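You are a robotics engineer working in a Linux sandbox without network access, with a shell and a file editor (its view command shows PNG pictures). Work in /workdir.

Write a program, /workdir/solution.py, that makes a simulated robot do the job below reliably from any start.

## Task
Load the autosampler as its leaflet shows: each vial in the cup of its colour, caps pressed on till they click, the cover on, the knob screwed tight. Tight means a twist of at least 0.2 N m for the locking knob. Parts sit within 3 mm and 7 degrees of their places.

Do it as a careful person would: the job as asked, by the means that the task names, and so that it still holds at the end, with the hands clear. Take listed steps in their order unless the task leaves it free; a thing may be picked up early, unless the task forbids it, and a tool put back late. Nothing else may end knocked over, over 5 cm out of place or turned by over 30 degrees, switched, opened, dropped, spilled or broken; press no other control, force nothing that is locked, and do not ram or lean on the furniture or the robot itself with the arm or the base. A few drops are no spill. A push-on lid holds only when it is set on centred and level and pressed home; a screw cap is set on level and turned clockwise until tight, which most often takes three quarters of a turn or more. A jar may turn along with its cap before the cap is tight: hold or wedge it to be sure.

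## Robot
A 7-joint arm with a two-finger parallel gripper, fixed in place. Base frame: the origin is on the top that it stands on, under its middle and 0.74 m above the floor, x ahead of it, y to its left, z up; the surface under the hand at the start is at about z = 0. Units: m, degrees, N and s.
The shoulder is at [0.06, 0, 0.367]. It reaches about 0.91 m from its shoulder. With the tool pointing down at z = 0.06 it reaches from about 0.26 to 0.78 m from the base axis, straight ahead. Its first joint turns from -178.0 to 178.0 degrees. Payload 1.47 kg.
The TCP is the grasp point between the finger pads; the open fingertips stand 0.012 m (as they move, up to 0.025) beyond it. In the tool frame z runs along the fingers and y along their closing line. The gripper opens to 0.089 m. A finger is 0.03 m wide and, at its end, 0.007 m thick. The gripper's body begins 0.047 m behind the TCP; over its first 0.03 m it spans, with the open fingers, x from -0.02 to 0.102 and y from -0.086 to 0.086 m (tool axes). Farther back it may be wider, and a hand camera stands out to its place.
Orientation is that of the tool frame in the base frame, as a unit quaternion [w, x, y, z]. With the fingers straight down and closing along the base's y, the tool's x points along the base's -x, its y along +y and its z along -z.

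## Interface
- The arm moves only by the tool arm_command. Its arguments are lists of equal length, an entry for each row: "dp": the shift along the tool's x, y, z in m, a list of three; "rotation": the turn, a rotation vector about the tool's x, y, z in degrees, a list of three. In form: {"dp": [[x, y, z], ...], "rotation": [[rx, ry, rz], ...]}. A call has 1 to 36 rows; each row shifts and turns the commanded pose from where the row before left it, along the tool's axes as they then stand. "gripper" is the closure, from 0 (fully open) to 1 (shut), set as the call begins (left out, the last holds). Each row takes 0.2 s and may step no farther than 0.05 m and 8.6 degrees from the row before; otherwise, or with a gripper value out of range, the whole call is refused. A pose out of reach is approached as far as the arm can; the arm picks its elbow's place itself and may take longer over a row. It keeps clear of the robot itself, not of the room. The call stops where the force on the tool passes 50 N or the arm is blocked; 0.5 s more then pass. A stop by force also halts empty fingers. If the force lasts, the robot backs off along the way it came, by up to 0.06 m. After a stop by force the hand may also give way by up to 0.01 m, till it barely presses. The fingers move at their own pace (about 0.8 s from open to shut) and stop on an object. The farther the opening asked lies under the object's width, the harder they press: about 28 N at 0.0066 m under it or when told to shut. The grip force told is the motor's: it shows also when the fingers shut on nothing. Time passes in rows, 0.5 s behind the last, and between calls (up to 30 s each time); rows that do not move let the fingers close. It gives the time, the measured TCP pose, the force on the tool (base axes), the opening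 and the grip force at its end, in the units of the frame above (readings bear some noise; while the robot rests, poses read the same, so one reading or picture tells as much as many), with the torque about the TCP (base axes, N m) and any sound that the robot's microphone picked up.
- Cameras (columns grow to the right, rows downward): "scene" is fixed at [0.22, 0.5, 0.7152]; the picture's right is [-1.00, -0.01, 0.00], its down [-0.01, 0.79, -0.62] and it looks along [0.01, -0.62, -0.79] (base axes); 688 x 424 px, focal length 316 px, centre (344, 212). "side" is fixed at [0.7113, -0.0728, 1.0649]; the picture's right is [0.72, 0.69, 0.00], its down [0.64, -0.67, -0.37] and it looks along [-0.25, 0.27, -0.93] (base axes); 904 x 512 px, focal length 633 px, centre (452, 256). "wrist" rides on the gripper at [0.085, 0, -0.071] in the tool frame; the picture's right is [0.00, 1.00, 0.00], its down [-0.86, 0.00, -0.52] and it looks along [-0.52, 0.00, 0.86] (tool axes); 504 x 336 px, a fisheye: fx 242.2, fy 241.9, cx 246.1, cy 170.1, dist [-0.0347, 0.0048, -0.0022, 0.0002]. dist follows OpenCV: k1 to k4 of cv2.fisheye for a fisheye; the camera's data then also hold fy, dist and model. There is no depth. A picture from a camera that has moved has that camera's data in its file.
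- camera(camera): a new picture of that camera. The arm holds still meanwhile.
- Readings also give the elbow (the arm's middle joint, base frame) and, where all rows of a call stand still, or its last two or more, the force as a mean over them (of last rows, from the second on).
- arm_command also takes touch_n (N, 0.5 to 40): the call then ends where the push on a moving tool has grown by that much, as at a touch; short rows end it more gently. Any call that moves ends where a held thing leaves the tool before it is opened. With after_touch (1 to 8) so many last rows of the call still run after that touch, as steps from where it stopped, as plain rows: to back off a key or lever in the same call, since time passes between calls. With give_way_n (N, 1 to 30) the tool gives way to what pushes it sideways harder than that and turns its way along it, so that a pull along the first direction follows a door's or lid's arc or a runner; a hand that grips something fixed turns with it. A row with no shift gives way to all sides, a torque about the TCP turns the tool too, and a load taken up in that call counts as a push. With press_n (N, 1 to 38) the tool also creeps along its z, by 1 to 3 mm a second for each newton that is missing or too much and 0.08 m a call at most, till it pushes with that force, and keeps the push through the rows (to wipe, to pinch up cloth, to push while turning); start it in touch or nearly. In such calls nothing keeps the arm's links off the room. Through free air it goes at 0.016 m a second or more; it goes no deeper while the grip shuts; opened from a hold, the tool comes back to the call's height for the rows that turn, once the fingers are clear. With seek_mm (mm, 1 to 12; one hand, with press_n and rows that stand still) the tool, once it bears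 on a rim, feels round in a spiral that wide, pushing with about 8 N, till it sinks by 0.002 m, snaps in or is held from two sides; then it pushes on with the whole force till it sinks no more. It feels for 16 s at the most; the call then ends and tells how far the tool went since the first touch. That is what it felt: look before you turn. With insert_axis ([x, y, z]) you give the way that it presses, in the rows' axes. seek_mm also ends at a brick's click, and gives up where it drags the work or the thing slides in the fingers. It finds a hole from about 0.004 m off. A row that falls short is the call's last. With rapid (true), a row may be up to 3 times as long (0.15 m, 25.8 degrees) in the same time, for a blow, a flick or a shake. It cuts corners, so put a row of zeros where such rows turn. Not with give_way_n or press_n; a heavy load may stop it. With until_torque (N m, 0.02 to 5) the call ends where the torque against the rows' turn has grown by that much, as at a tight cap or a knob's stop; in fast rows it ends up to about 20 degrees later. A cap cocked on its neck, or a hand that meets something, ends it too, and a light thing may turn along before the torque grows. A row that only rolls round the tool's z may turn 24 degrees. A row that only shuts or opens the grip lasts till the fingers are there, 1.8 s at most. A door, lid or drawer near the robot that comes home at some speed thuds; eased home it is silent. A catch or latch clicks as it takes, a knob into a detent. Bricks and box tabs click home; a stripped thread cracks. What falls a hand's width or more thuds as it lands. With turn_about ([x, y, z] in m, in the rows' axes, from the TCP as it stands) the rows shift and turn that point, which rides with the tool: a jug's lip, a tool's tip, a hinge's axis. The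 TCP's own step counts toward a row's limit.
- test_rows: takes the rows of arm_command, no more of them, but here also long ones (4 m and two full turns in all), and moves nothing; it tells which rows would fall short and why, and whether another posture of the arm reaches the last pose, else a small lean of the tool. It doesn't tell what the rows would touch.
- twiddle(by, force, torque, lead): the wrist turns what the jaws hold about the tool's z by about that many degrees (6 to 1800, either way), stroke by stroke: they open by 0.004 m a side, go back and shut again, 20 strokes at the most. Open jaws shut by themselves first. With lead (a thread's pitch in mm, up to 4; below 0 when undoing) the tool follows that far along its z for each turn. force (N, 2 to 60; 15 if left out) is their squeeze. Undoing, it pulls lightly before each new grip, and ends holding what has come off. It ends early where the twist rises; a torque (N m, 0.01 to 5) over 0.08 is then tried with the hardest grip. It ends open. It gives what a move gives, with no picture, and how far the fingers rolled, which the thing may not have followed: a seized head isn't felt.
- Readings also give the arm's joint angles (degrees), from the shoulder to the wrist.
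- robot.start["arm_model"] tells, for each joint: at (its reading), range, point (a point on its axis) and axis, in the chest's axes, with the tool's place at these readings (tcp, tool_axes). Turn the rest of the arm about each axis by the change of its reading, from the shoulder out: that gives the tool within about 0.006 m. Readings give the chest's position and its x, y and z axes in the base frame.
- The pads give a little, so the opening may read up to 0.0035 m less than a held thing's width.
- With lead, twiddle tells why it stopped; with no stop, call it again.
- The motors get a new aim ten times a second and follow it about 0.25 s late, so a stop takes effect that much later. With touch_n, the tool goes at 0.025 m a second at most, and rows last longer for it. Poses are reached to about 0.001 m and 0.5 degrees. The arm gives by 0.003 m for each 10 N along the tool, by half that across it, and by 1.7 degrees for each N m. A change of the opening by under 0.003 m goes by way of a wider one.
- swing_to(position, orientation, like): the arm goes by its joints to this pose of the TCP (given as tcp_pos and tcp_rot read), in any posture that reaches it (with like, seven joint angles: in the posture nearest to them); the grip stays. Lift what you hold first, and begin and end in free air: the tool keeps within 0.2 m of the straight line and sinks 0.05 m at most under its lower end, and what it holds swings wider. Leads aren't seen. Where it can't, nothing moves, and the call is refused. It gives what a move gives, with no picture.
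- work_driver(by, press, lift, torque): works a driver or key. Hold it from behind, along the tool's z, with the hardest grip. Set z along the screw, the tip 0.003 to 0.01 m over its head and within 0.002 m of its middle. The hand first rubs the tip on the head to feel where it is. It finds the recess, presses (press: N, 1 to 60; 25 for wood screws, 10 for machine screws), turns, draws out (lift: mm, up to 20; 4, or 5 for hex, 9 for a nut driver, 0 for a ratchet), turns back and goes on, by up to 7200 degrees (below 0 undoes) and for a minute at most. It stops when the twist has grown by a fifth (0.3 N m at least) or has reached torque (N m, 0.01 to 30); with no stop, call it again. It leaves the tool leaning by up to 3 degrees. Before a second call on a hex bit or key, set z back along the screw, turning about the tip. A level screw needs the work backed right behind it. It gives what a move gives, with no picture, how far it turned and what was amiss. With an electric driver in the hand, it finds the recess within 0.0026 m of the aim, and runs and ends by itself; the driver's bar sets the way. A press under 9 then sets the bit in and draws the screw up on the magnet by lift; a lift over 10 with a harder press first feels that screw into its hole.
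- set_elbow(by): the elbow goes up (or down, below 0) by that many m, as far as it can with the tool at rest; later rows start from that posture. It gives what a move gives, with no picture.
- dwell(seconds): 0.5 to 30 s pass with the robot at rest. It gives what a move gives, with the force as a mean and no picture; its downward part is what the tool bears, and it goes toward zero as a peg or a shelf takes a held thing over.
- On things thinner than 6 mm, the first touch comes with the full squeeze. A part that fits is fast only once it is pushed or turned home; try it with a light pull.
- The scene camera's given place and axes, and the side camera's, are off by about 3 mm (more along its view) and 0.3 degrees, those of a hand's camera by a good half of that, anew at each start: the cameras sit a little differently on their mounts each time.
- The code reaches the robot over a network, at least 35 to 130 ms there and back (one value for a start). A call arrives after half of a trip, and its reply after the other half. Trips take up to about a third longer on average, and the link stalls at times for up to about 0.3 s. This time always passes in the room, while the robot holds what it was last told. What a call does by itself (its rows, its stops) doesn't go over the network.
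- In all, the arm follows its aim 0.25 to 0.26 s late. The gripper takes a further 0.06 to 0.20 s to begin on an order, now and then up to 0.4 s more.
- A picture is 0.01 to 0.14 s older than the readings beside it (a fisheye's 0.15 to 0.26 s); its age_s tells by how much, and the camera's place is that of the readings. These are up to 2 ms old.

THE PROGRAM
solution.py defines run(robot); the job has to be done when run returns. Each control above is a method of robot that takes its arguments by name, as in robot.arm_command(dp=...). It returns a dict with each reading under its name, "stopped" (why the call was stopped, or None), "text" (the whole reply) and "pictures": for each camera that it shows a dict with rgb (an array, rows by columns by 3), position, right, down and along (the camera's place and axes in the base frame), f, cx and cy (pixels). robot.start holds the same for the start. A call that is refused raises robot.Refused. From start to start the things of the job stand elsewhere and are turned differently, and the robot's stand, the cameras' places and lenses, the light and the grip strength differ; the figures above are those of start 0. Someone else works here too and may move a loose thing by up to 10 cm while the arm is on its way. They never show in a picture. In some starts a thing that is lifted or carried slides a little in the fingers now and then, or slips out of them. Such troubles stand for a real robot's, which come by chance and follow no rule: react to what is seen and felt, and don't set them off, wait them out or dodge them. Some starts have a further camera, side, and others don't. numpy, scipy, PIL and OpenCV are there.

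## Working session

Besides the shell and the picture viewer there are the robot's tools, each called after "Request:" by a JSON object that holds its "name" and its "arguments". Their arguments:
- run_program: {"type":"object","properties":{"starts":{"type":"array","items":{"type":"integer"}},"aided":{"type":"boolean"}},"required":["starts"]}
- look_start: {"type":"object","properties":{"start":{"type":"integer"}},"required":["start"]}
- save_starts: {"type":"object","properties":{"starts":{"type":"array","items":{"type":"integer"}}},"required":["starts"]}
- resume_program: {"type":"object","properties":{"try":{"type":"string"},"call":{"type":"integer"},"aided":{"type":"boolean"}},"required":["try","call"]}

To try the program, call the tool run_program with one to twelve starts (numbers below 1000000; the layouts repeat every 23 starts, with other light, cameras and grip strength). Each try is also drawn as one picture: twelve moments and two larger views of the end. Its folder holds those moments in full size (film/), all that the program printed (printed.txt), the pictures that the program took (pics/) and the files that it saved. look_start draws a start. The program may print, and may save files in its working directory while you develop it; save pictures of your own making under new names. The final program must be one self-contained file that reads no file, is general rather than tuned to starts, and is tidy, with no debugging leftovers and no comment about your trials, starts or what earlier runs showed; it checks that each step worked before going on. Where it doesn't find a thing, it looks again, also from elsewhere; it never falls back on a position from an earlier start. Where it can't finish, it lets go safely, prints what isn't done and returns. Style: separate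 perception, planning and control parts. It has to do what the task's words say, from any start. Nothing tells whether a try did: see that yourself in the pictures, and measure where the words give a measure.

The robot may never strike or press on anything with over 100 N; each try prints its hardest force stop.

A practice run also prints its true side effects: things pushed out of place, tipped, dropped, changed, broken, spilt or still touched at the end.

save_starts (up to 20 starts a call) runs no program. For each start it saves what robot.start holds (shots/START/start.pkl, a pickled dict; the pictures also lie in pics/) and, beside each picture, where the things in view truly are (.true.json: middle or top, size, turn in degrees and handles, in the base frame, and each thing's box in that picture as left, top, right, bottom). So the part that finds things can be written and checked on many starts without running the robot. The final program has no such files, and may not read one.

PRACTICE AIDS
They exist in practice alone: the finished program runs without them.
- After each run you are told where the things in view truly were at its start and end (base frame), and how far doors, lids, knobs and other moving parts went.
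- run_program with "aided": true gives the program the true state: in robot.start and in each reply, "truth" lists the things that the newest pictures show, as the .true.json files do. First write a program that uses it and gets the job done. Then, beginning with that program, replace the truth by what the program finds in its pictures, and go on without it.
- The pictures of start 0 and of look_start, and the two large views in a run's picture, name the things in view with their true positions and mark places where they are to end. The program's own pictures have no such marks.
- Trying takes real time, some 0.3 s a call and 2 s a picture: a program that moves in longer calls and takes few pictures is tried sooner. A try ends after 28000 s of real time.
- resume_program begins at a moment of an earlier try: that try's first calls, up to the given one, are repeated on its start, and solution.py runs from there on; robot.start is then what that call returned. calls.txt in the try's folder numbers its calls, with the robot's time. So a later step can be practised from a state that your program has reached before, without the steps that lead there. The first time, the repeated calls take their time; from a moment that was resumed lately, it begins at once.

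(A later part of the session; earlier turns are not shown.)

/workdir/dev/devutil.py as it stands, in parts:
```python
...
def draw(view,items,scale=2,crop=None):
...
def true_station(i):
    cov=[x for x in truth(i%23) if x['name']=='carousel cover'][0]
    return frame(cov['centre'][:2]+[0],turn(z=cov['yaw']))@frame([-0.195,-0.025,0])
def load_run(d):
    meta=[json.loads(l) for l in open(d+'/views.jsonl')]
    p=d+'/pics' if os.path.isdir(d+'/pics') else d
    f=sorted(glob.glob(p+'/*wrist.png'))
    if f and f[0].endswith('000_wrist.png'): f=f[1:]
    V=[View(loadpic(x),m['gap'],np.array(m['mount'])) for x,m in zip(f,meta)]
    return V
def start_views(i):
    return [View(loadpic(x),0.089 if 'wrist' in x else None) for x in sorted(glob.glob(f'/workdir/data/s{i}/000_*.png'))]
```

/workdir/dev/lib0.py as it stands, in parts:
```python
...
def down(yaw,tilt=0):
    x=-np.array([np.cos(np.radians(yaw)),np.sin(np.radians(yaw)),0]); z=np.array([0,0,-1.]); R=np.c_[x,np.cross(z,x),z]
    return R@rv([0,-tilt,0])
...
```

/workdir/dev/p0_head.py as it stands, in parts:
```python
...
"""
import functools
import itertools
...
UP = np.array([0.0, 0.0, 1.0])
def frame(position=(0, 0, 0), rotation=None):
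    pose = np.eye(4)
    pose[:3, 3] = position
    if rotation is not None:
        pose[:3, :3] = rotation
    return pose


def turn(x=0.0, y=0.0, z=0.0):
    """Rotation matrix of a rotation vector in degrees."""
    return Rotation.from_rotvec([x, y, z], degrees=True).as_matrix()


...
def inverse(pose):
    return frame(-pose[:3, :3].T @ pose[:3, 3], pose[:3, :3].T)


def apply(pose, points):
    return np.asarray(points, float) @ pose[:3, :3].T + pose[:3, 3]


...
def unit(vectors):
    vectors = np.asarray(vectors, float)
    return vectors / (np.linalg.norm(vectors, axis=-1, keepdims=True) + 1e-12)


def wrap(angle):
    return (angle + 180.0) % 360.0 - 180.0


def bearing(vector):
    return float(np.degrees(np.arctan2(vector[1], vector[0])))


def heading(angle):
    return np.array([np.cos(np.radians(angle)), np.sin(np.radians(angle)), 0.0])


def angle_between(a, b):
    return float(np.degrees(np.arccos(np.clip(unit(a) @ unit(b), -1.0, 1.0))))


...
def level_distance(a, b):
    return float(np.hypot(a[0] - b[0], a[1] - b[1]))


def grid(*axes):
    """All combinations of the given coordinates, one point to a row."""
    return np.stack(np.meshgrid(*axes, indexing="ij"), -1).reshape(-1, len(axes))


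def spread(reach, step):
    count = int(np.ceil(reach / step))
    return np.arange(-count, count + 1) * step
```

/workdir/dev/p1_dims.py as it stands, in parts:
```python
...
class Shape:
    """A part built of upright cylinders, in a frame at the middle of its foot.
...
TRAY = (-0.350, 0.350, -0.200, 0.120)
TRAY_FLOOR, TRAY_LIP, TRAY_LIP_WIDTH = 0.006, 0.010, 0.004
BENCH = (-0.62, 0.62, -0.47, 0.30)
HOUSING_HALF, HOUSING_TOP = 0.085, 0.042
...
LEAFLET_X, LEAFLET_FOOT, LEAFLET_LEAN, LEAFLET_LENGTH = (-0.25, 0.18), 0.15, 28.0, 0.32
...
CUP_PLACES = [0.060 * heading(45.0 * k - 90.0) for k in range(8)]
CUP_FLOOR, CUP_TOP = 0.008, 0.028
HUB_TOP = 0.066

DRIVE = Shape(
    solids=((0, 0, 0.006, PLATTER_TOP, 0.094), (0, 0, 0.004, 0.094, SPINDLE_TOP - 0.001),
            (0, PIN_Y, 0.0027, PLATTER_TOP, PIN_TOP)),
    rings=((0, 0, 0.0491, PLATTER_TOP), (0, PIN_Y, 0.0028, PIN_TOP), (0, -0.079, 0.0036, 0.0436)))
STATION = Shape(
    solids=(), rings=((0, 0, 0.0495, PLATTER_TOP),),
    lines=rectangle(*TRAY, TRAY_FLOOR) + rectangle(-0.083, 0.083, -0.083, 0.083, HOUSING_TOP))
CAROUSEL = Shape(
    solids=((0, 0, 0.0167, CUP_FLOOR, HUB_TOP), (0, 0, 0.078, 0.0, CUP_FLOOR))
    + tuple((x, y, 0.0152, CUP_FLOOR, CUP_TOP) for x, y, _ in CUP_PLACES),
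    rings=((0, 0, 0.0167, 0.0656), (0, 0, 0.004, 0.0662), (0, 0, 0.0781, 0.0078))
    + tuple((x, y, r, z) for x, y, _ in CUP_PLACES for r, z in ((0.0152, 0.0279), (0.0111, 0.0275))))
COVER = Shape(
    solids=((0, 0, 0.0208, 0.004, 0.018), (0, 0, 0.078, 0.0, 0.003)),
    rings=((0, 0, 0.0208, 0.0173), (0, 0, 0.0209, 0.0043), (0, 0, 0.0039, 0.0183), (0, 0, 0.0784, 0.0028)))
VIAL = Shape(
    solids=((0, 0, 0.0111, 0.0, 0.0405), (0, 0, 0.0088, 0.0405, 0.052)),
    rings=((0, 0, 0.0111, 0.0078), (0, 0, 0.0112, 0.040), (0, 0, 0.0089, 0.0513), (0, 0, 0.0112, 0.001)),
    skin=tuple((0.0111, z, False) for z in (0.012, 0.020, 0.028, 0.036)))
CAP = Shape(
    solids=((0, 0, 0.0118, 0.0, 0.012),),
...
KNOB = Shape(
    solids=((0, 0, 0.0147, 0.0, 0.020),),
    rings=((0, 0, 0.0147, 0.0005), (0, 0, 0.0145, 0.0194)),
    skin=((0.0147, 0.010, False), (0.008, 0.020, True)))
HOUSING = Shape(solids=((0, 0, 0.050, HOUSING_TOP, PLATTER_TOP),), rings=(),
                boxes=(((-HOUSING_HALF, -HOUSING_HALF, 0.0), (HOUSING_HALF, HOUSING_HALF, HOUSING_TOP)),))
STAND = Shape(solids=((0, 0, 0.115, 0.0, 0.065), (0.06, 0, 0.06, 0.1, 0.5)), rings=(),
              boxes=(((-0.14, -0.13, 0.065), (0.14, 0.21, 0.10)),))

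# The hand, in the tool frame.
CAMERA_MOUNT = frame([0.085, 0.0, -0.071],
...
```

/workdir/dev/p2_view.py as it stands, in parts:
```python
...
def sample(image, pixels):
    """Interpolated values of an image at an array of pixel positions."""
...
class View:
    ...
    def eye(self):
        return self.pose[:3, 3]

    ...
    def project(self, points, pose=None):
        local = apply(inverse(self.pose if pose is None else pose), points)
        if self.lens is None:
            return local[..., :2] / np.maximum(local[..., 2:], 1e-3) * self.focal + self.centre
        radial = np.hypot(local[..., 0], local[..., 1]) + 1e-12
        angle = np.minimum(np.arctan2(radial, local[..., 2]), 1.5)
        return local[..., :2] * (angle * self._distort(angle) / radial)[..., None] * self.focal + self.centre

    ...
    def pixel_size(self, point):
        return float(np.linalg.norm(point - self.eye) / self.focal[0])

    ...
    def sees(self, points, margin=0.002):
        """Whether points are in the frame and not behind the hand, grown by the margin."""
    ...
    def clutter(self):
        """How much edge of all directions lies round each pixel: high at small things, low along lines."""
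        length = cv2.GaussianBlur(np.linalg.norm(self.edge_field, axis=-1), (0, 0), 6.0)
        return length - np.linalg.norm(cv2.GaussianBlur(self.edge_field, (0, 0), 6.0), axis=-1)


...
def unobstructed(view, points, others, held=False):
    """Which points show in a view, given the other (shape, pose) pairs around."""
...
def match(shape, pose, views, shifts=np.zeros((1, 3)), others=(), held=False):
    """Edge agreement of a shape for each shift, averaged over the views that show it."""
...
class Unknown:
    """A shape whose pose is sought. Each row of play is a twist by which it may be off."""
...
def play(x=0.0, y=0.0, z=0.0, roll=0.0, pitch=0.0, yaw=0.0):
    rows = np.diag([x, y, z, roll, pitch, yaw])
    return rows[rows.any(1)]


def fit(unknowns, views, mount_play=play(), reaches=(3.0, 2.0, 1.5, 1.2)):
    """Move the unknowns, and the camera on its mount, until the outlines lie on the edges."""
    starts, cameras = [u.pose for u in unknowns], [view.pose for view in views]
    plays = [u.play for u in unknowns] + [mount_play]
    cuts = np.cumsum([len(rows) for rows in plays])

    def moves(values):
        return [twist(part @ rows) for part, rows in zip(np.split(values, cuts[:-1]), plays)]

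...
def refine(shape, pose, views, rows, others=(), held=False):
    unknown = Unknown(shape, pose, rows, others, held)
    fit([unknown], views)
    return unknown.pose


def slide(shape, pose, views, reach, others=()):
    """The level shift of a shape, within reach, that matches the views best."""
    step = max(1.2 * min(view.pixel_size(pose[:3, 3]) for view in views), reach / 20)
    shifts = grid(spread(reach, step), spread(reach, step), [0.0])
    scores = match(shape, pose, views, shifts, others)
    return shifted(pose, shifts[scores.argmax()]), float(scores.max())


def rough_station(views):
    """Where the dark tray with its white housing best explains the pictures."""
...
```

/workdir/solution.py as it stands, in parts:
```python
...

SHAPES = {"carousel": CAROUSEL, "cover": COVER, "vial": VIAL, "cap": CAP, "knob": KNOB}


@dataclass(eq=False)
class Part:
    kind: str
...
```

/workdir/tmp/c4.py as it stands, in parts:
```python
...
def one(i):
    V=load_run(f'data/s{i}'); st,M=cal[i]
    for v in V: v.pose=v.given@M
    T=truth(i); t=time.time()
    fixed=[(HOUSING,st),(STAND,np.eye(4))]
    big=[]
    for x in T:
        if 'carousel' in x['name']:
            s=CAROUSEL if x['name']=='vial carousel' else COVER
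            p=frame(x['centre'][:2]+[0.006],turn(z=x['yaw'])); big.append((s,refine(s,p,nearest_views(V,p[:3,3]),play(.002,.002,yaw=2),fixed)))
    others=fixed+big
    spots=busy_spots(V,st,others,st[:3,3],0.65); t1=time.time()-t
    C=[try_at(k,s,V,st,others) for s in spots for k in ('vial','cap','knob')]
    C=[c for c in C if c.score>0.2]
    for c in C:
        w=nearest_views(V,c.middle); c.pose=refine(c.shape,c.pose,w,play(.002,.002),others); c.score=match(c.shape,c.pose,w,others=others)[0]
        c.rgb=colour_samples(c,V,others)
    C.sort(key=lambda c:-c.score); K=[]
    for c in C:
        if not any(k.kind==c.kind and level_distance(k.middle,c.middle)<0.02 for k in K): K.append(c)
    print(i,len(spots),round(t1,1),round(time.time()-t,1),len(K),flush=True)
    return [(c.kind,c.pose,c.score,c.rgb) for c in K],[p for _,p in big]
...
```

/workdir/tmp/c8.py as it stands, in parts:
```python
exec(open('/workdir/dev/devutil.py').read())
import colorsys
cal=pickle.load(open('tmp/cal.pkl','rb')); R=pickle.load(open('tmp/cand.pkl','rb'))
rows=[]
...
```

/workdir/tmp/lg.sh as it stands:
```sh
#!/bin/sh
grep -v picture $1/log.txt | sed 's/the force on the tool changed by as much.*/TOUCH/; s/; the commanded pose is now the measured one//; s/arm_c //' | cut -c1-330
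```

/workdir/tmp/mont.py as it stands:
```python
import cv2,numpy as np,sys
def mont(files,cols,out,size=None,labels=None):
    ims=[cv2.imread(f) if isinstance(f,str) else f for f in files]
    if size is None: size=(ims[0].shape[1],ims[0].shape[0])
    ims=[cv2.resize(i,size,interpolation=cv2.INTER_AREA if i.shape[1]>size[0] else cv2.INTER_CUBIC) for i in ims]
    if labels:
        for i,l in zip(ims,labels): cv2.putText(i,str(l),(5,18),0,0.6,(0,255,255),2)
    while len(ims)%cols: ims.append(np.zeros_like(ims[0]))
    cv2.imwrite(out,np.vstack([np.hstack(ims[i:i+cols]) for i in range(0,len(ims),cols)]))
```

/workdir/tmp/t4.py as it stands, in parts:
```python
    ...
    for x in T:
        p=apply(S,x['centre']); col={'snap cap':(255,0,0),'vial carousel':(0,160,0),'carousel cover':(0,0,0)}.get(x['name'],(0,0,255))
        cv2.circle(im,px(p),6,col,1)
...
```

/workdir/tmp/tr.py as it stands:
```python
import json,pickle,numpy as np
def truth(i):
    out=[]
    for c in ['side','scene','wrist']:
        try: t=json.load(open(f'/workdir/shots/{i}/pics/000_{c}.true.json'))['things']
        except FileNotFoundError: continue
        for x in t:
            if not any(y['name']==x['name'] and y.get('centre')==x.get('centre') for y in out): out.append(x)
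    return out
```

```bash
cd /workdir; python3 - <<'E'
import re
s=open('dev/p1_dims.py').read()
s=s.replace('''CUP_FLOOR, CUP_TOP = 0.008, 0.028
''','''CUP_COLOURS = ("white", "brown", "yellow", "green", "purple", "orange", "teal", "brown")
CAP_COLOURS = ("white", "red", "blue", "blue", "blue", "blue", "blue", "red")
HUES = {"red": 1, "brown": 19, "orange": 20, "yellow": 43, "green": 126, "teal": 181, "blue": 222, "purple": 264}
CUP_FLOOR, CUP_TOP = 0.008, 0.028
''')
s=s.replace('''CAP = Shape(''','''VIAL_NECK = ((0.0085, 0.047, False), (0.007, 0.052, True))
CUP_SKIN = ((0.0152, 0.019, False), (0.0132, CUP_TOP, True))
CAP = Shape(''',1)
s=s.replace('''# The hand, in''','''SHAPES = {"carousel": CAROUSEL, "cover": COVER, "vial": VIAL, "cap": CAP, "knob": KNOB}
KIT = ([("carousel", ""), ("cover", ""), ("knob", "orange")]
       + [("vial", colour) for colour in CUP_COLOURS] + [("cap", colour) for colour in CAP_COLOURS])

# The hand, in''')
open('dev/p1_dims.py','w').write(s)
E
cat > dev/p3_parts.py <<'E'
# =============================================================================
# Perception: finding the parts
# =============================================================================

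FAIR_MATCH, GOOD_MATCH = 0.30, 0.50


@dataclass(eq=False)
class Part:
    kind: str
    pose: np.ndarray
    score: float = 1.0
    colour: str = ""

    def __str__(self):
        return f"{self.colour} {self.kind}".strip()

    @property
    def shape(self):
        return SHAPES[self.kind]

    @property
    def label(self):
        return self.kind, self.colour

    @property
    def middle(self):
        return apply(self.pose, self.shape.height / 2 * UP)

    @property
    def lean(self):
        """0 if it stands, 90 if it lies on its side, 180 if it is upside down."""
        return 90.0 * round(angle_between(self.pose[:3, 2], UP) / 90.0)

    def distance_to(self, point):
        """Level distance from a point to the part's side."""
        ends = apply(self.pose, np.outer(np.linspace(0.2, 0.8, 3), self.shape.height * UP))
        return min(level_distance(point, end) for end in ends) - self.shape.radius


def solids_of(parts, near=None):
    """(shape, pose) pairs of the parts, or of those that are close to a point."""
    return [(part.shape, part.pose) for part in parts if near is None or part.distance_to(near) < 0.1]


def fixtures(station):
    return [(HOUSING, station), (DRIVE, station), (STAND, np.eye(4))]


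def floor_under(station, points):
    """Height of what a thing stands on: the bench, the tray or the housing."""
    x, y, _ = apply(inverse(station), points).T
    on_tray = (x > TRAY[0]) & (x < TRAY[1]) & (y > TRAY[2]) & (y < TRAY[3])
    return np.select([np.maximum(abs(x), abs(y)) < HOUSING_HALF, on_tray], [HOUSING_TOP, TRAY_FLOOR], 0.0)


def on_floor(station, point):
    return np.array([point[0], point[1], float(floor_under(station, point))])


def resting(shape, spot, lean=0.0, yaw=0.0):
    """Pose of a shape over a spot on the floor; on its side, its top points toward yaw."""
    rise = shape.radius if lean == 90.0 else shape.height / 2
    return frame(spot + rise * UP, turn(z=yaw) @ turn(y=lean)) @ frame(-shape.height / 2 * UP)


def floor_play(part, reach=0.002):
    """The ways in which a part can move while it rests on the floor."""
    to_part = part.pose[:3, :3].T
    rows = [np.r_[to_part @ (reach * way), 0, 0, 0] for way in np.eye(3)[:2]]
    if part.lean == 90.0 or part.kind == "carousel":
        rows.append(np.r_[0, 0, 0, to_part @ (5.0 * UP)])
    return np.array(rows)


def nearest_views(views, point, count=5):
    showing = [view for view in views if view.sees(point[None])[0]]
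    return sorted(showing, key=lambda view: view.pixel_size(point))[:count]


def skin_colour(skin, pose, views, others=()):
    """Hue, saturation and brightness of the points of a skin that face the cameras."""
    outward = np.array([heading(angle) for angle in range(0, 360, 15)])
    points = apply(pose, np.concatenate([radius * outward + z * UP for radius, z, _ in skin]))
    normals = np.concatenate([np.tile(UP, (24, 1)) if up else outward for _, _, up in skin]) @ pose[:3, :3].T
    colours = [np.zeros((0, 3))]
    for view in nearest_views(views, points.mean(0)):
        shown = ((unit(view.eye - points) * normals).sum(1) > 0.3) & unobstructed(view, points, others)
        colours.append(sample(view.rgb, view.project(points[shown])) / view.white)
    colours = np.concatenate(colours)
    if not len(colours):
        return np.nan, np.nan, np.nan
    hue, saturation, brightness = colorsys.rgb_to_hsv(*np.median(colours, 0) + 1e-3)
    return 360.0 * hue, saturation, brightness


def looks(colour, reading):
    """Whether a reading of skin_colour goes with a colour's name."""
    hue, saturation, brightness = reading
    if colour == "white":
        return saturation < 0.25 and brightness > 0.3
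    return saturation >= 0.25 and abs(wrap(hue - HUES[colour])) < (12.0 if HUES[colour] < 60 else 25.0)


def colour_of(part, views, others):
    """The name of a small part's colour, or None if the kit has no such part."""
    reading = skin_colour(part.shape.skin, part.pose, views, others)
    names = {colour for kind, colour in KIT if kind == part.kind and looks(colour, reading)}
    if names >= {"brown", "orange"}:
        return "brown" if skin_colour(VIAL_NECK, part.pose, views, others)[1] > 0.22 else "orange"
    return min(names, key=lambda name: abs(wrap(reading[0] - HUES.get(name, 0))), default=None)


def turned_to_white(carousel, views, others=()):
    """The carousel's pose turned by whole cups so that their colours agree, and how many do."""
    readings = [skin_colour(CUP_SKIN, carousel @ frame(place), views, others) for place in CUP_PLACES]
    counts = [sum(looks(colour, readings[(k + first) % 8]) for k, colour in enumerate(CUP_COLOURS))
              for first in range(8)]
    return carousel @ frame(rotation=turn(z=45.0 * np.argmax(counts))), max(counts)


class Search:
    """Looks for parts on the floor round a point, in a set of views."""
    CELL = 0.004

    def __init__(self, views, station, known, middle, reach):
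        self.views, self.station, self.known = views, station, list(known)
        steps = spread(reach, self.CELL)
        self.points = middle * (1, 1, 0) + grid(steps, steps, [0.0])
        self.points[:, 2] = floor_under(station, self.points)
        self.clutter = self._clutter().reshape(len(steps), -1)

    def _clutter(self):
        x, y, _ = apply(inverse(self.station), self.points).T
        free = (x > BENCH[0]) & (x < BENCH[1]) & (y > BENCH[2]) & (y < BENCH[3])
        free &= (y < LEAFLET_FOOT) | (x < LEAFLET_X[0]) | (x > LEAFLET_X[1])
        probes, total, weights = self.points + 0.012 * UP, np.zeros(len(free)), np.zeros(len(free))
        for view in self.views:
            distance = np.linalg.norm(probes - view.eye, axis=1)
            near = np.flatnonzero(free & (distance < 0.55))
            near = near[unobstructed(view, probes[near], fixtures(self.station))]
            total[near] += sample(view.clutter, view.project(probes[near])) / distance[near] ** 3
            weights[near] += 1.0 / distance[near] ** 3
        return total / np.maximum(weights, 1e-9)

    def _spots(self, values, least, spacing):
        """The peaks of a map, from the highest down, that no known part explains."""
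        values = values.flatten()
        while values.max() > least:
            spot = self.points[values.argmax()]
            values[np.linalg.norm((self.points - spot)[:, :2], axis=1) < spacing] = 0.0
            if all(part.distance_to(spot) > 0.004 for part in self.known):
                yield spot

    def _others(self, spot):
        return fixtures(self.station) + solids_of(self.known, spot)

    def try_at(self, kind, spot, lean=0.0, yaws=(0.0,), reach=0.012):
        """The best fit of a part that rests near a spot."""
        shape, views = SHAPES[kind], nearest_views(self.views, spot + 0.012 * UP)
        if not views:
            return Part(kind, frame(spot), 0.0)
        pose, score = max((slide(shape, resting(shape, spot, lean, yaw), views, reach, self._others(spot))
                           for yaw in yaws), key=lambda found: found[1])
        part = Part(kind, pose, score)
        found = on_floor(self.station, part.middle)
        if abs(found[2] - spot[2]) > 0.001 and reach > 0.008:
            return self.try_at(kind, found, lean, yaws, 0.008)
        return part

    def _polish(self, part):
        """Refine a fit, and tell the part's colour."""
        views, others = nearest_views(self.views, part.middle), self._others(part.middle)
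        part.pose = refine(part.shape, part.pose, views, floor_play(part), others)
        part.score = float(match(part.shape, part.pose, views, others=others)[0])
        if part.kind == "carousel":
            part.pose, agreeing = turned_to_white(part.pose, views, others)
            part.score *= agreeing >= 5
        elif part.shape.skin:
            part.colour = colour_of(part, views, others)
        return part

    def _accept(self, fits, wanted, least):
        for part in sorted(fits, key=lambda fitted: -fitted.score):
            apart = all(other.distance_to(part.middle) > 0.75 * part.shape.radius for other in self.known)
            if part.score > least and part.label in wanted and apart:
                wanted.remove(part.label)
                self.known.append(part)

    def _small_fits(self, spots, kinds, lean):
        yaws = np.arange(0.0, 360.0, 20.0) if lean == 90.0 else (0.0,)
        fits = [self.try_at(kind, spot, lean, yaws) for spot in spots for kind in kinds]
        return [self._polish(part) for part in fits if part.score > 0.8 * FAIR_MATCH]

    def find(self, labels):
        """The parts with these (kind, colour) labels that show."""
        wanted, before = list(labels), len(self.known)

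        def small_kinds():
            return {kind for kind, colour in wanted if colour}

        if ("carousel", "") in wanted:
            spots = self._spots(cv2.GaussianBlur(self.clutter, (0, 0), 0.03 / self.CELL), 0.1, 0.04)
            fits = [self.try_at("carousel", spot, 0.0, np.arange(0.0, 45.0, 7.5), 0.03)
                    for spot in itertools.islice(spots, 4)]
            self._accept(map(self._polish, fits), wanted, 0.2)
        if ("cover", "") in wanted:
            fits = [self.try_at("cover", spot) for spot in self._spots(self.clutter, 0.2, 0.016)]
            fits = sorted(fits, key=lambda fitted: -fitted.score)[:3]
            self._accept(map(self._polish, fits), wanted, FAIR_MATCH)
        fits = self._small_fits(list(self._spots(self.clutter, 0.32, 0.016)), small_kinds(), 0.0)
        self._accept(fits, wanted, GOOD_MATCH)
        spots = list(itertools.islice(self._spots(self.clutter, 0.25, 0.016), 30))
        fits += self._small_fits(spots, small_kinds(), 90.0)
        self._accept(fits, wanted, FAIR_MATCH)
        return self.known[before:]


def locate_station(rough, views):
    """The station's pose from wrist views round the spindle, which also tell how the camera sits."""
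    turned = (rough @ frame(rotation=turn(z=yaw)) for yaw in spread(3.0, 1.5))
    station = max((slide(STATION, pose, views[:1], 0.016) for pose in turned), key=lambda found: found[1])[0]
    station = refine(STATION, station, views[:1], play(0.003, 0.003, yaw=1.5))
    drive = Unknown(DRIVE, station, play(0.003, 0.003, yaw=0.3))
    fit([drive], views, MOUNT_PLAY, reaches=(4.0, 3.0, 3.0, 2.0, 1.5, 1.2, 1.2))
    return drive.pose, float(match(DRIVE, drive.pose, views)[0])


def calibrate(station, parts, views):
    """Refine the station, the parts and the camera's mount together; gives the station."""
    firm = [part for part in parts if part.kind != "vial" and part.score > 0.4]
    unknowns = [Unknown(DRIVE, station, play(0.002, 0.002, yaw=0.3))]
    unknowns += [Unknown(part.shape, part.pose, floor_play(part), fixtures(station)) for part in firm]
    fit(unknowns, views, MOUNT_PLAY, reaches=(2.0, 1.5, 1.2))
    for part, unknown in zip(firm, unknowns[1:]):
        part.pose = unknown.pose
    return unknowns[0].pose


E
python3 - <<'E'
s=open('/workdir/dev/p0_head.py').read()
s=s.replace("import functools","import colorsys\nimport functools")
open('/workdir/dev/p0_head.py','w').write(s)
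s=open('/workdir/dev/p2_view.py').read()
s=s.replace('''def fit(unknowns''','''MOUNT_PLAY = play(0.002, 0.002, 0.002, 0.2, 0.2, 0.2)


def fit(unknowns''')
open('/workdir/dev/p2_view.py','w').write(s)
E
cat > tmp/d1.py <<'E'
exec(open('/workdir/dev/devutil.py').read())
import multiprocessing as mp
cv2.setNumThreads(1)
NAME={'vial carousel':'carousel','carousel cover':'cover','snap cap':'cap'}
def one(i):
    V=load_run(f'data/s{i}'); t=time.time()
    st,sc=locate_station(rough_station(start_views(i)),V[:5]); M=inverse(V[0].given)@V[0].pose
    for v in V: v.pose=v.given@M
    P=Search(V,st,[],apply(st,[0,-0.1,0]),0.7).find(KIT); t1=time.time()-t
    st=calibrate(st,P,V); M=inverse(V[0].given)@V[0].pose
    miss=list(KIT); [miss.remove(p.label) for p in P]
    T=truth(i); errs=[]; bad=[]
    for p in P:
        if p.kind=='knob': continue
        c=[x for x in T if NAME.get(x['name'],'vial')==p.kind]
        x=min(c,key=lambda x:level_distance(x['centre'],p.middle),default=None); d=level_distance(x['centre'],p.middle) if x else 1
        if d>0.003 or x['tilt']!=p.lean: bad.append((str(p),round(d,3),round(p.score,2),p.lean))
        else:
            errs.append(d)
            if p.kind=='vial' and (x['name']=='blank vial',x['name']=='standard vial')!=(p.colour=='white',p.colour=='brown'): bad.append(('COL',str(p)))
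            if p.kind=='carousel': ye=wrap(bearing(p.pose[:2,0])-x['yaw'])
    e=inverse(true_station(i))@st
    print(i,'t %.0f %.0f'%(t1,time.time()-t),'st %.2f'%sc,np.round(e[:2,3]*1e3,1),round(bearing(e[:2,0]),1),'err %.1f'%(max(errs)*1e3),'cy %.1f'%locals().get('ye',99),'n',len(T),'min %.2f'%min(p.score for p in P),'miss',miss,'bad',bad,flush=True)
    return i,(st,M,[(p.kind,p.pose,p.score,p.colour) for p in P])
ids=[int(a) for a in sys.argv[1:]] or range(23)
with mp.Pool(2) as pool: R=dict(pool.map(one,ids,1))
if len(R)==23: pickle.dump(R,open('tmp/scene.pkl','wb'))
E
OMP_NUM_THREADS=1 python3 tmp/d1.py 0 6
```

```text
6 t 23 24 st 0.77 [-0.3  0.7] -0.2 err 2.6 cy -0.1 n 16 min 0.33 miss [('vial', 'brown')] bad [('blue cap', 0.122, 0.77, 0.0), ('red cap', 0.109, 0.72, 0.0)]
0 t 25 26 st 0.67 [0.9 0.2] 0.2 err 1.6 cy 0.0 n 16 min 0.47 miss [('vial', 'teal')] bad [('red cap', 0.187, 0.84, 0.0), ('blue cap', 0.207, 0.79, 0.0), ('COL', 'white vial')]
```

```bash
cd /workdir; cat > tmp/d2.py <<'E'
exec(open('/workdir/dev/devutil.py').read())
ims=[]
for i,pt,lean in ((0,[0.07,0.334,0.0],0),(6,[0.527,0.336,0],90)):
    V=load_run(f'data/s{i}')
    st,sc=locate_station(rough_station(start_views(i)),V[:5]); M=inverse(V[0].given)@V[0].pose
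    for v in V: v.pose=v.given@M
    S=Search(V,st,[],np.array(pt),0.05); print(S.clutter.max())
    p=S.try_at('vial',np.array(pt),lean,np.arange(0,360,20) if lean else (0,)); print(p.score); S._polish(p); print(p.score,p.colour,p.middle,skin_colour(VIAL.skin,p.pose,V),skin_colour(VIAL_NECK,p.pose,V))
    for v in nearest_views(V,p.middle): print('  ',skin_colour(VIAL.skin,p.pose,[v]),v.white); ims.append(draw(v,[(VIAL,p.pose)],4,(p.middle,110)))
    while len(ims)%5: ims.append(ims[0]*0)
cv2.imwrite('tmp/m1.png',np.vstack([np.hstack(ims[k:k+5]) for k in range(0,len(ims),5)]))
E
python3 tmp/d2.py
```

```text
0.6883690885546583
0.5300926919899723
0.4623208162927323 white [0.0702 0.3343 0.026 ] (np.float64(154.06454298260488), np.float64(0.053182227319244275), np.float64(0.47255997157096863)) (np.float64(202.5460158231335), np.float64(0.06500371101296981), np.float64(0.9736669788360596))
   (nan, nan, nan) [170. 175. 176.]
   (np.float64(181.74557117020325), np.float64(0.4729434729980881), np.float64(0.2941888997554779)) [169. 174. 173.]
   (np.float64(198.79073426806272), np.float64(0.07390439729326026), np.float64(0.8477566668987274)) [180. 183. 184.]
   (np.float64(149.89093600280452), np.float64(0.018906745020796426), np.float64(0.7284210155010223)) [179. 182. 182.]
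   (np.float64(186.4828904030372), np.float64(0.2567241447425728), np.float64(0.3924557248353958)) [153. 155. 154.]
0.7321691630273763
0.32312534795045056
0.3917309622970754 brown [0.5277 0.3355 0.0111] (np.float64(21.086643324598473), np.float64(0.5593133746602644), np.float64(0.4845334122180939)) (np.float64(21.863581360656944), np.float64(0.5075202515728722), np.float64(0.525746835231781))
   (np.float64(19.8441912982099), np.float64(0.5604021096158697), np.float64(0.5398551652431488)) [179. 177. 164.]
   (np.float64(21.267578379609503), np.float64(0.6144104708442376), np.float64(0.4885529706478119)) [177. 177. 164.]
   (np.float64(21.50062092093025), np.float64(0.6121752451320305), np.float64(0.4602802971601486)) [132. 132. 123.]
   (np.float64(17.234184136307324), np.float64(0.4248414125781116), np.float64(0.496834082365036)) [173. 173. 162.]
   (np.float64(18.858084553546593), np.float64(0.5614365738806779), np.float64(0.48828232085704804)) [131. 131. 122.]
```

View /workdir/tmp/m1.png

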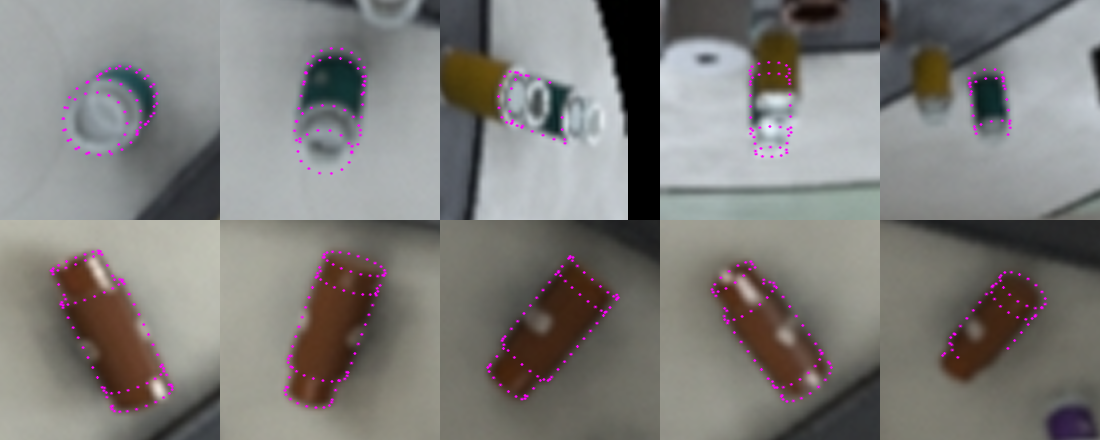

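```bash
cd /workdir; python3 - <<'E'
s=open('dev/p3_parts.py').read()
a=s.index("    def _polish(self, part):"); b=s.index("def locate_station")
s=s[:a]+'''    def _polish(self, part):
        views, others = nearest_views(self.views, part.middle), self._others(part.middle)
        part.pose = refine(part.shape, part.pose, views, floor_play(part), others)
        part.score = float(match(part.shape, part.pose, views, others=others)[0])
        if part.kind == "carousel":
            part.pose, agreeing = turned_to_white(part.pose, views, others)
            part.score *= agreeing >= 5
        return part

    def _accept(self, fits, wanted, least):
        """Take the best fits that are wanted and leave each other room."""
        fits, likely = sorted(fits, key=lambda fitted: -fitted.score), list(self.known)
        for part in fits:
            if part.score > FAIR_MATCH and part.apart_from(likely):
                likely.append(part)
        for part in fits:
            if part.score > least and part.apart_from(self.known):
                if part.shape.skin:
                    others = solids_of([other for other in likely if part.apart_from([other])], part.middle)
                    part.colour = colour_of(part, self.views, fixtures(self.station) + others)
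                if part.label in wanted:
                    wanted.remove(part.label)
                    self.known.append(part)

    def _fits(self, kind, spots, *pose_range):
        fits = (self.try_at(kind, spot, *pose_range) for spot in spots)
        return [self._polish(part) for part in fits if part.score > 0.2]

    def _smoothed(self, width):
        return cv2.GaussianBlur(self.clutter, (0, 0), width / self.CELL)

    def find(self, labels):
        """The parts with these (kind, colour) labels that show."""
        wanted, before, fits = list(labels), len(self.known), []
        if ("carousel", "") in wanted:
            spots = itertools.islice(self._spots(self._smoothed(0.03), 0.1, 0.04), 4)
            self._accept(self._fits("carousel", spots, 0.0, np.arange(0.0, 45.0, 7.5), 0.03), wanted, 0.2)
        if ("cover", "") in wanted:
            self._accept(self._fits("cover", self._spots(self.clutter, 0.2, 0.016)), wanted, FAIR_MATCH)
        for kind in {kind for kind, colour in wanted if colour}:
            fits += self._fits(kind, self._spots(self.clutter, 0.32, 0.016))
        self._accept(fits, wanted, GOOD_MATCH)
        for kind in {kind for kind, colour in wanted if colour}:
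            spots = itertools.islice(self._spots(self._smoothed(SHAPES[kind].height / 4), 0.15, 0.025), 12)
            fits += self._fits(kind, spots, 90.0, np.arange(0.0, 360.0, 20.0), 0.02)
        self._accept(fits, wanted, FAIR_MATCH)
        return self.known[before:]


'''+s[b:]
s=s.replace('''        return min(level_distance(point, end) for end in ends) - self.shape.radius
''','''        return min(level_distance(point, end) for end in ends) - self.shape.radius

    def apart_from(self, others):
        return all(min(other.distance_to(self.middle) / self.shape.radius,
                       self.distance_to(other.middle) / other.shape.radius) > 0.7 for other in others)
''')
open('dev/p3_parts.py','w').write(s)
s=open('tmp/d1.py').read()
s=s.replace("if d>0.003 or x['tilt']!=p.lean:","if d>0.03 and p.kind=='cap' and p.score>0.55: continue\n        if d>0.003 or x['tilt']!=p.lean:")
open('tmp/d1.py','w').write(s)
E
OMP_NUM_THREADS=1 python3 tmp/d1.py
```

```text
1 t 25 26 st 0.68 [-0.7  0.7] -0.3 err 1.5 cy -0.0 n 16 min 0.58 miss [] bad []
0 t 28 29 st 0.67 [0.9 0.2] 0.2 err 1.6 cy 0.0 n 16 min 0.41 miss [] bad []
2 t 25 26 st 0.76 [ 0.3 -0.7] -0.1 err 1.3 cy 0.4 n 16 min 0.53 miss [] bad []
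3 t 24 25 st 0.81 [-0.8 -0. ] -0.2 err 1.5 cy -0.2 n 16 min 0.60 miss [] bad []
4 t 27 28 st 0.81 [-1.2  0.2] -0.1 err 1.7 cy -0.0 n 16 min 0.41 miss [] bad []
5 t 27 27 st 0.68 [ 0.9 -0.6] 0.0 err 1.4 cy 0.2 n 16 min 0.49 miss [] bad []
7 t 25 26 st 0.66 [0.2 0.4] -0.0 err 1.0 cy 0.0 n 16 min 0.58 miss [] bad []
6 t 26 27 st 0.77 [-0.3  0.7] -0.2 err 2.6 cy -0.1 n 16 min 0.33 miss [] bad []
9 t 23 24 st 0.79 [0.5 0.3] -0.1 err 1.5 cy -0.0 n 16 min 0.51 miss [] bad []
8 t 26 27 st 0.73 [-1.   0.2] -0.2 err 1.3 cy -0.0 n 16 min 0.56 miss [] bad []
10 t 23 24 st 0.68 [0.5 0.2] 0.1 err 1.2 cy 0.0 n 16 min 0.58 miss [] bad []
11 t 25 26 st 0.82 [-0.9  0.7] 0.0 err 1.9 cy -0.1 n 16 min 0.52 miss [] bad []
12 t 27 28 st 0.67 [-1.   1.2] -0.1 err 2.0 cy -0.3 n 16 min 0.51 miss [] bad []
13 t 29 30 st 0.77 [ 0.2 -0.9] 0.1 err 2.2 cy -0.0 n 16 min 0.39 miss [] bad []
14 t 28 29 st 0.65 [-1.7 -0.8] 0.3 err 2.8 cy 0.3 n 16 min 0.43 miss [] bad []
15 t 26 27 st 0.78 [ 0.8 -0. ] 0.0 err 1.1 cy -0.0 n 16 min 0.56 miss [] bad []
16 t 27 28 st 0.80 [-0.8  0.4] 0.0 err 1.8 cy -0.3 n 16 min 0.55 miss [] bad []
17 t 27 29 st 0.80 [0.4 0.6] -0.1 err 1.8 cy -0.0 n 16 min 0.52 miss [] bad []
18 t 35 37 st 0.65 [ 0.3 -1. ] 0.0 err 1.4 cy -0.1 n 16 min 0.52 miss [] bad []
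19 t 40 41 st 0.82 [0.9 0.2] -0.1 err 1.8 cy -0.1 n 16 min 0.33 miss [] bad []
20 t 35 37 st 0.69 [-0.8 -0.6] -0.1 err 1.3 cy -0.0 n 16 min 0.56 miss [] bad []
21 t 34 36 st 0.71 [0.6 0.7] -0.1 err 1.2 cy -0.0 n 16 min 0.51 miss [] bad []
22 t 32 33 st 0.84 [-0.6 -0.5] -0.2 err 1.3 cy 0.0 n 16 min 0.59 miss [] bad []
```

```bash
cd /workdir; sh tmp/lg.sh runs/012_start0 | grep -E "touch_n|OFFSET|held|seek" | cut -c1-420 | tail -22; sh tmp/lg.sh runs/013_start0 | grep -E "touch_n|OFFSET|held|seek" | cut -c1-200; grep -h "stopped in" runs/012_start0/log.txt | tail -1 | cut -c100-500
```

```text
  #24 78.9 n6 {'touch_n': 4} -> [494.2 281.2 124.2] r-78 t-0.1 F [0.7, 0.2, 1.6] Tz 0.0 g22.3/28 q3=-11 {'stopped in row 2': "TOUCH
OFFSET 0.002
  #31 86.8 n6 {'touch_n': 4} -> [492.5 281.8 104.3] r-78 t-0.1 F [0.2, 0.8, 0.6] Tz 0.0 g22.3/28 q3=-10 {'stopped in row 5': "TOUCH
OFFSET -0.002
  #38 94.8 n6 {'touch_n': 4} -> [491.6 283.3 104.3] r-78 t-0.1 F [-0.5, -0.4, 0.6] Tz -0.02 g22.3/28 q3=-10 {'stopped in row 5': "TOUCH
OFFSET 0.003
  #45 102.2 n6 {'touch_n': 4} -> [495.1 282.4 123.3] r-78 t-0.2 F [-0.5, 1.4, 1.6] Tz 0.01 g22.3/28 q3=-11 {'stopped in row 2': "TOUCH
  #47 105.8 n3 {'press_n': 10, 'seek_mm': 5} -> [493.7 282.9 103.7] r-78 t-0.1 F [-2.11, 0.47, 4.68] Tz -0.02 g22.3/28 q3=-10 {'the tool went since the first touch': [-0.0009, 0.0, -0.0179], 'stopped in row 3': 'it sank and bears again, or is held from two sides'}
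  #55 116.8 n4 {'touch_n': 5} -> [359.1 160.   33.3] r-8 t-0.1 F [-0.33, -0.46, 2.57] Tz 0.02 g39.4/0 q3=-3 {'stopped in row 4': "TOUCH
held [0.0002 0.     0.0251]
OFFSET 0.004
  #69 133.4 n7 {'touch_n': 3} -> [497.2 280.  131.5] r-78 t-0.2 F [0.4, 0.1, -0.1] Tz 0.0 g23.6/28 q3=-11 {'stopped in row 4': "TOUCH
OFFSET 0.003
  #73 137.2 n7 {'touch_n': 3} -> [495.4 281.3 130.8] r-78 t-0.2 F [-0.6, 0.4, 0.4] Tz 0.03 g23.5/28 q3=-11 {'stopped in row 4': "TOUCH
OFFSET 0.002
  #80 144.5 n7 {'touch_n': 3} -> [494.3 281.7 130.1] r-78 t-0.2 F [-0.1, 1.0, 0.5] Tz 0.02 g23.5/28 q3=-10 {'stopped in row 4': "TOUCH
OFFSET -0.002
  #85 149.8 n7 {'touch_n': 3} -> [493.  284.2 123.3] r-78 t-0.3 F [-1.1, -0.7, 0.0] Tz -0.01 g23.5/28 q3=-10 {'heard': 'snap', 'stopped in row 6': "TOUCH
OFFSET 0.001
  #92 157.6 n7 {'touch_n': 3} -> [494.3 283.4 123.1] r-78 t-0.3 F [-0.1, 0.3, 0.2] Tz -0.03 g23.5/28 q3=-10 {'stopped in row 6': "TOUCH
OFFSET 0
  #97 162.9 n7 {'touch_n': 3} -> [492.4 283.5 122.8] r-78 t-0.1 F [0.1, 0.0, 1.3] Tz 0.01 g23.5/28 q3=-10 {'stopped in row 6': "TOUCH
  #5 184.6 n4 {'touch_n': 5} -> [645.8 350.3  36.2] r-1 t0.0 F [0.23, -0.14, 0.26] Tz -0.03 g60.2/0 q3=1 
held [0.0001 0.0001 0.0316]
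OFFSET 0.0015
  #16 198.2 n23 {'touch_n': 4} -> [451.9 325.6 174.4] r-10 t-0.3 F [0.1, -0.6, -1.1] Tz 0.0 g40.5/28 q3=5 {'stopped in row 6': "TOUCH
OFFSET -0.0015
  #20 202.6 n23 {'touch_n': 4} -> [450.2 325.3 173.3] r-10 t0.3 F [2.8, 1.6, -2.1] Tz 0.02 g40.5/28 q3=5 {'stopped in row 6': "TOUCH
OFFSET 0
  #24 209.5 n23 {'touch_n': 4} -> [451.4 324.7 146. ] r-10 t-0.3 F [0.7, 0.3, 0.8] Tz 0.0 g40.5/28 q3=4 {'stopped in row 20': "TOUCH
  #26 226.8 n3 {'press_n': 10, 'seek_mm': 4} -> [450.6 325.9 145.2] r-11 t0.6 F [-0.34, 0.04, 6.94] Tz -0.02 g38.9/28 q3=4 {'the tool went since the first touch': [-0.0006, 0.001, -0.0002]}
  #34 238.2 n4 {'touch_n': 5} -> [734.3 166.9  35.6] r6 t-0.0 F [-0.06, 0.08, 0.25] Tz -0.02 g46.3/0 q3=0 
held [0.0001 0.     0.0288]
  #47 257.2 n12 {'touch_n': 3} -> [453.2 325.3 167.7] r135 t-0.1 F [1.6, -1.2, 0.8] Tz -0.01 g29.4/28 q3=31 {'stopped in row 6': "TOUCH
.5/28 q3=-10 {'stopped in row 6': "the force on the tool changed by as much as was asked; the commanded pose now lies on the row's line, as far along as the tool got"}
```

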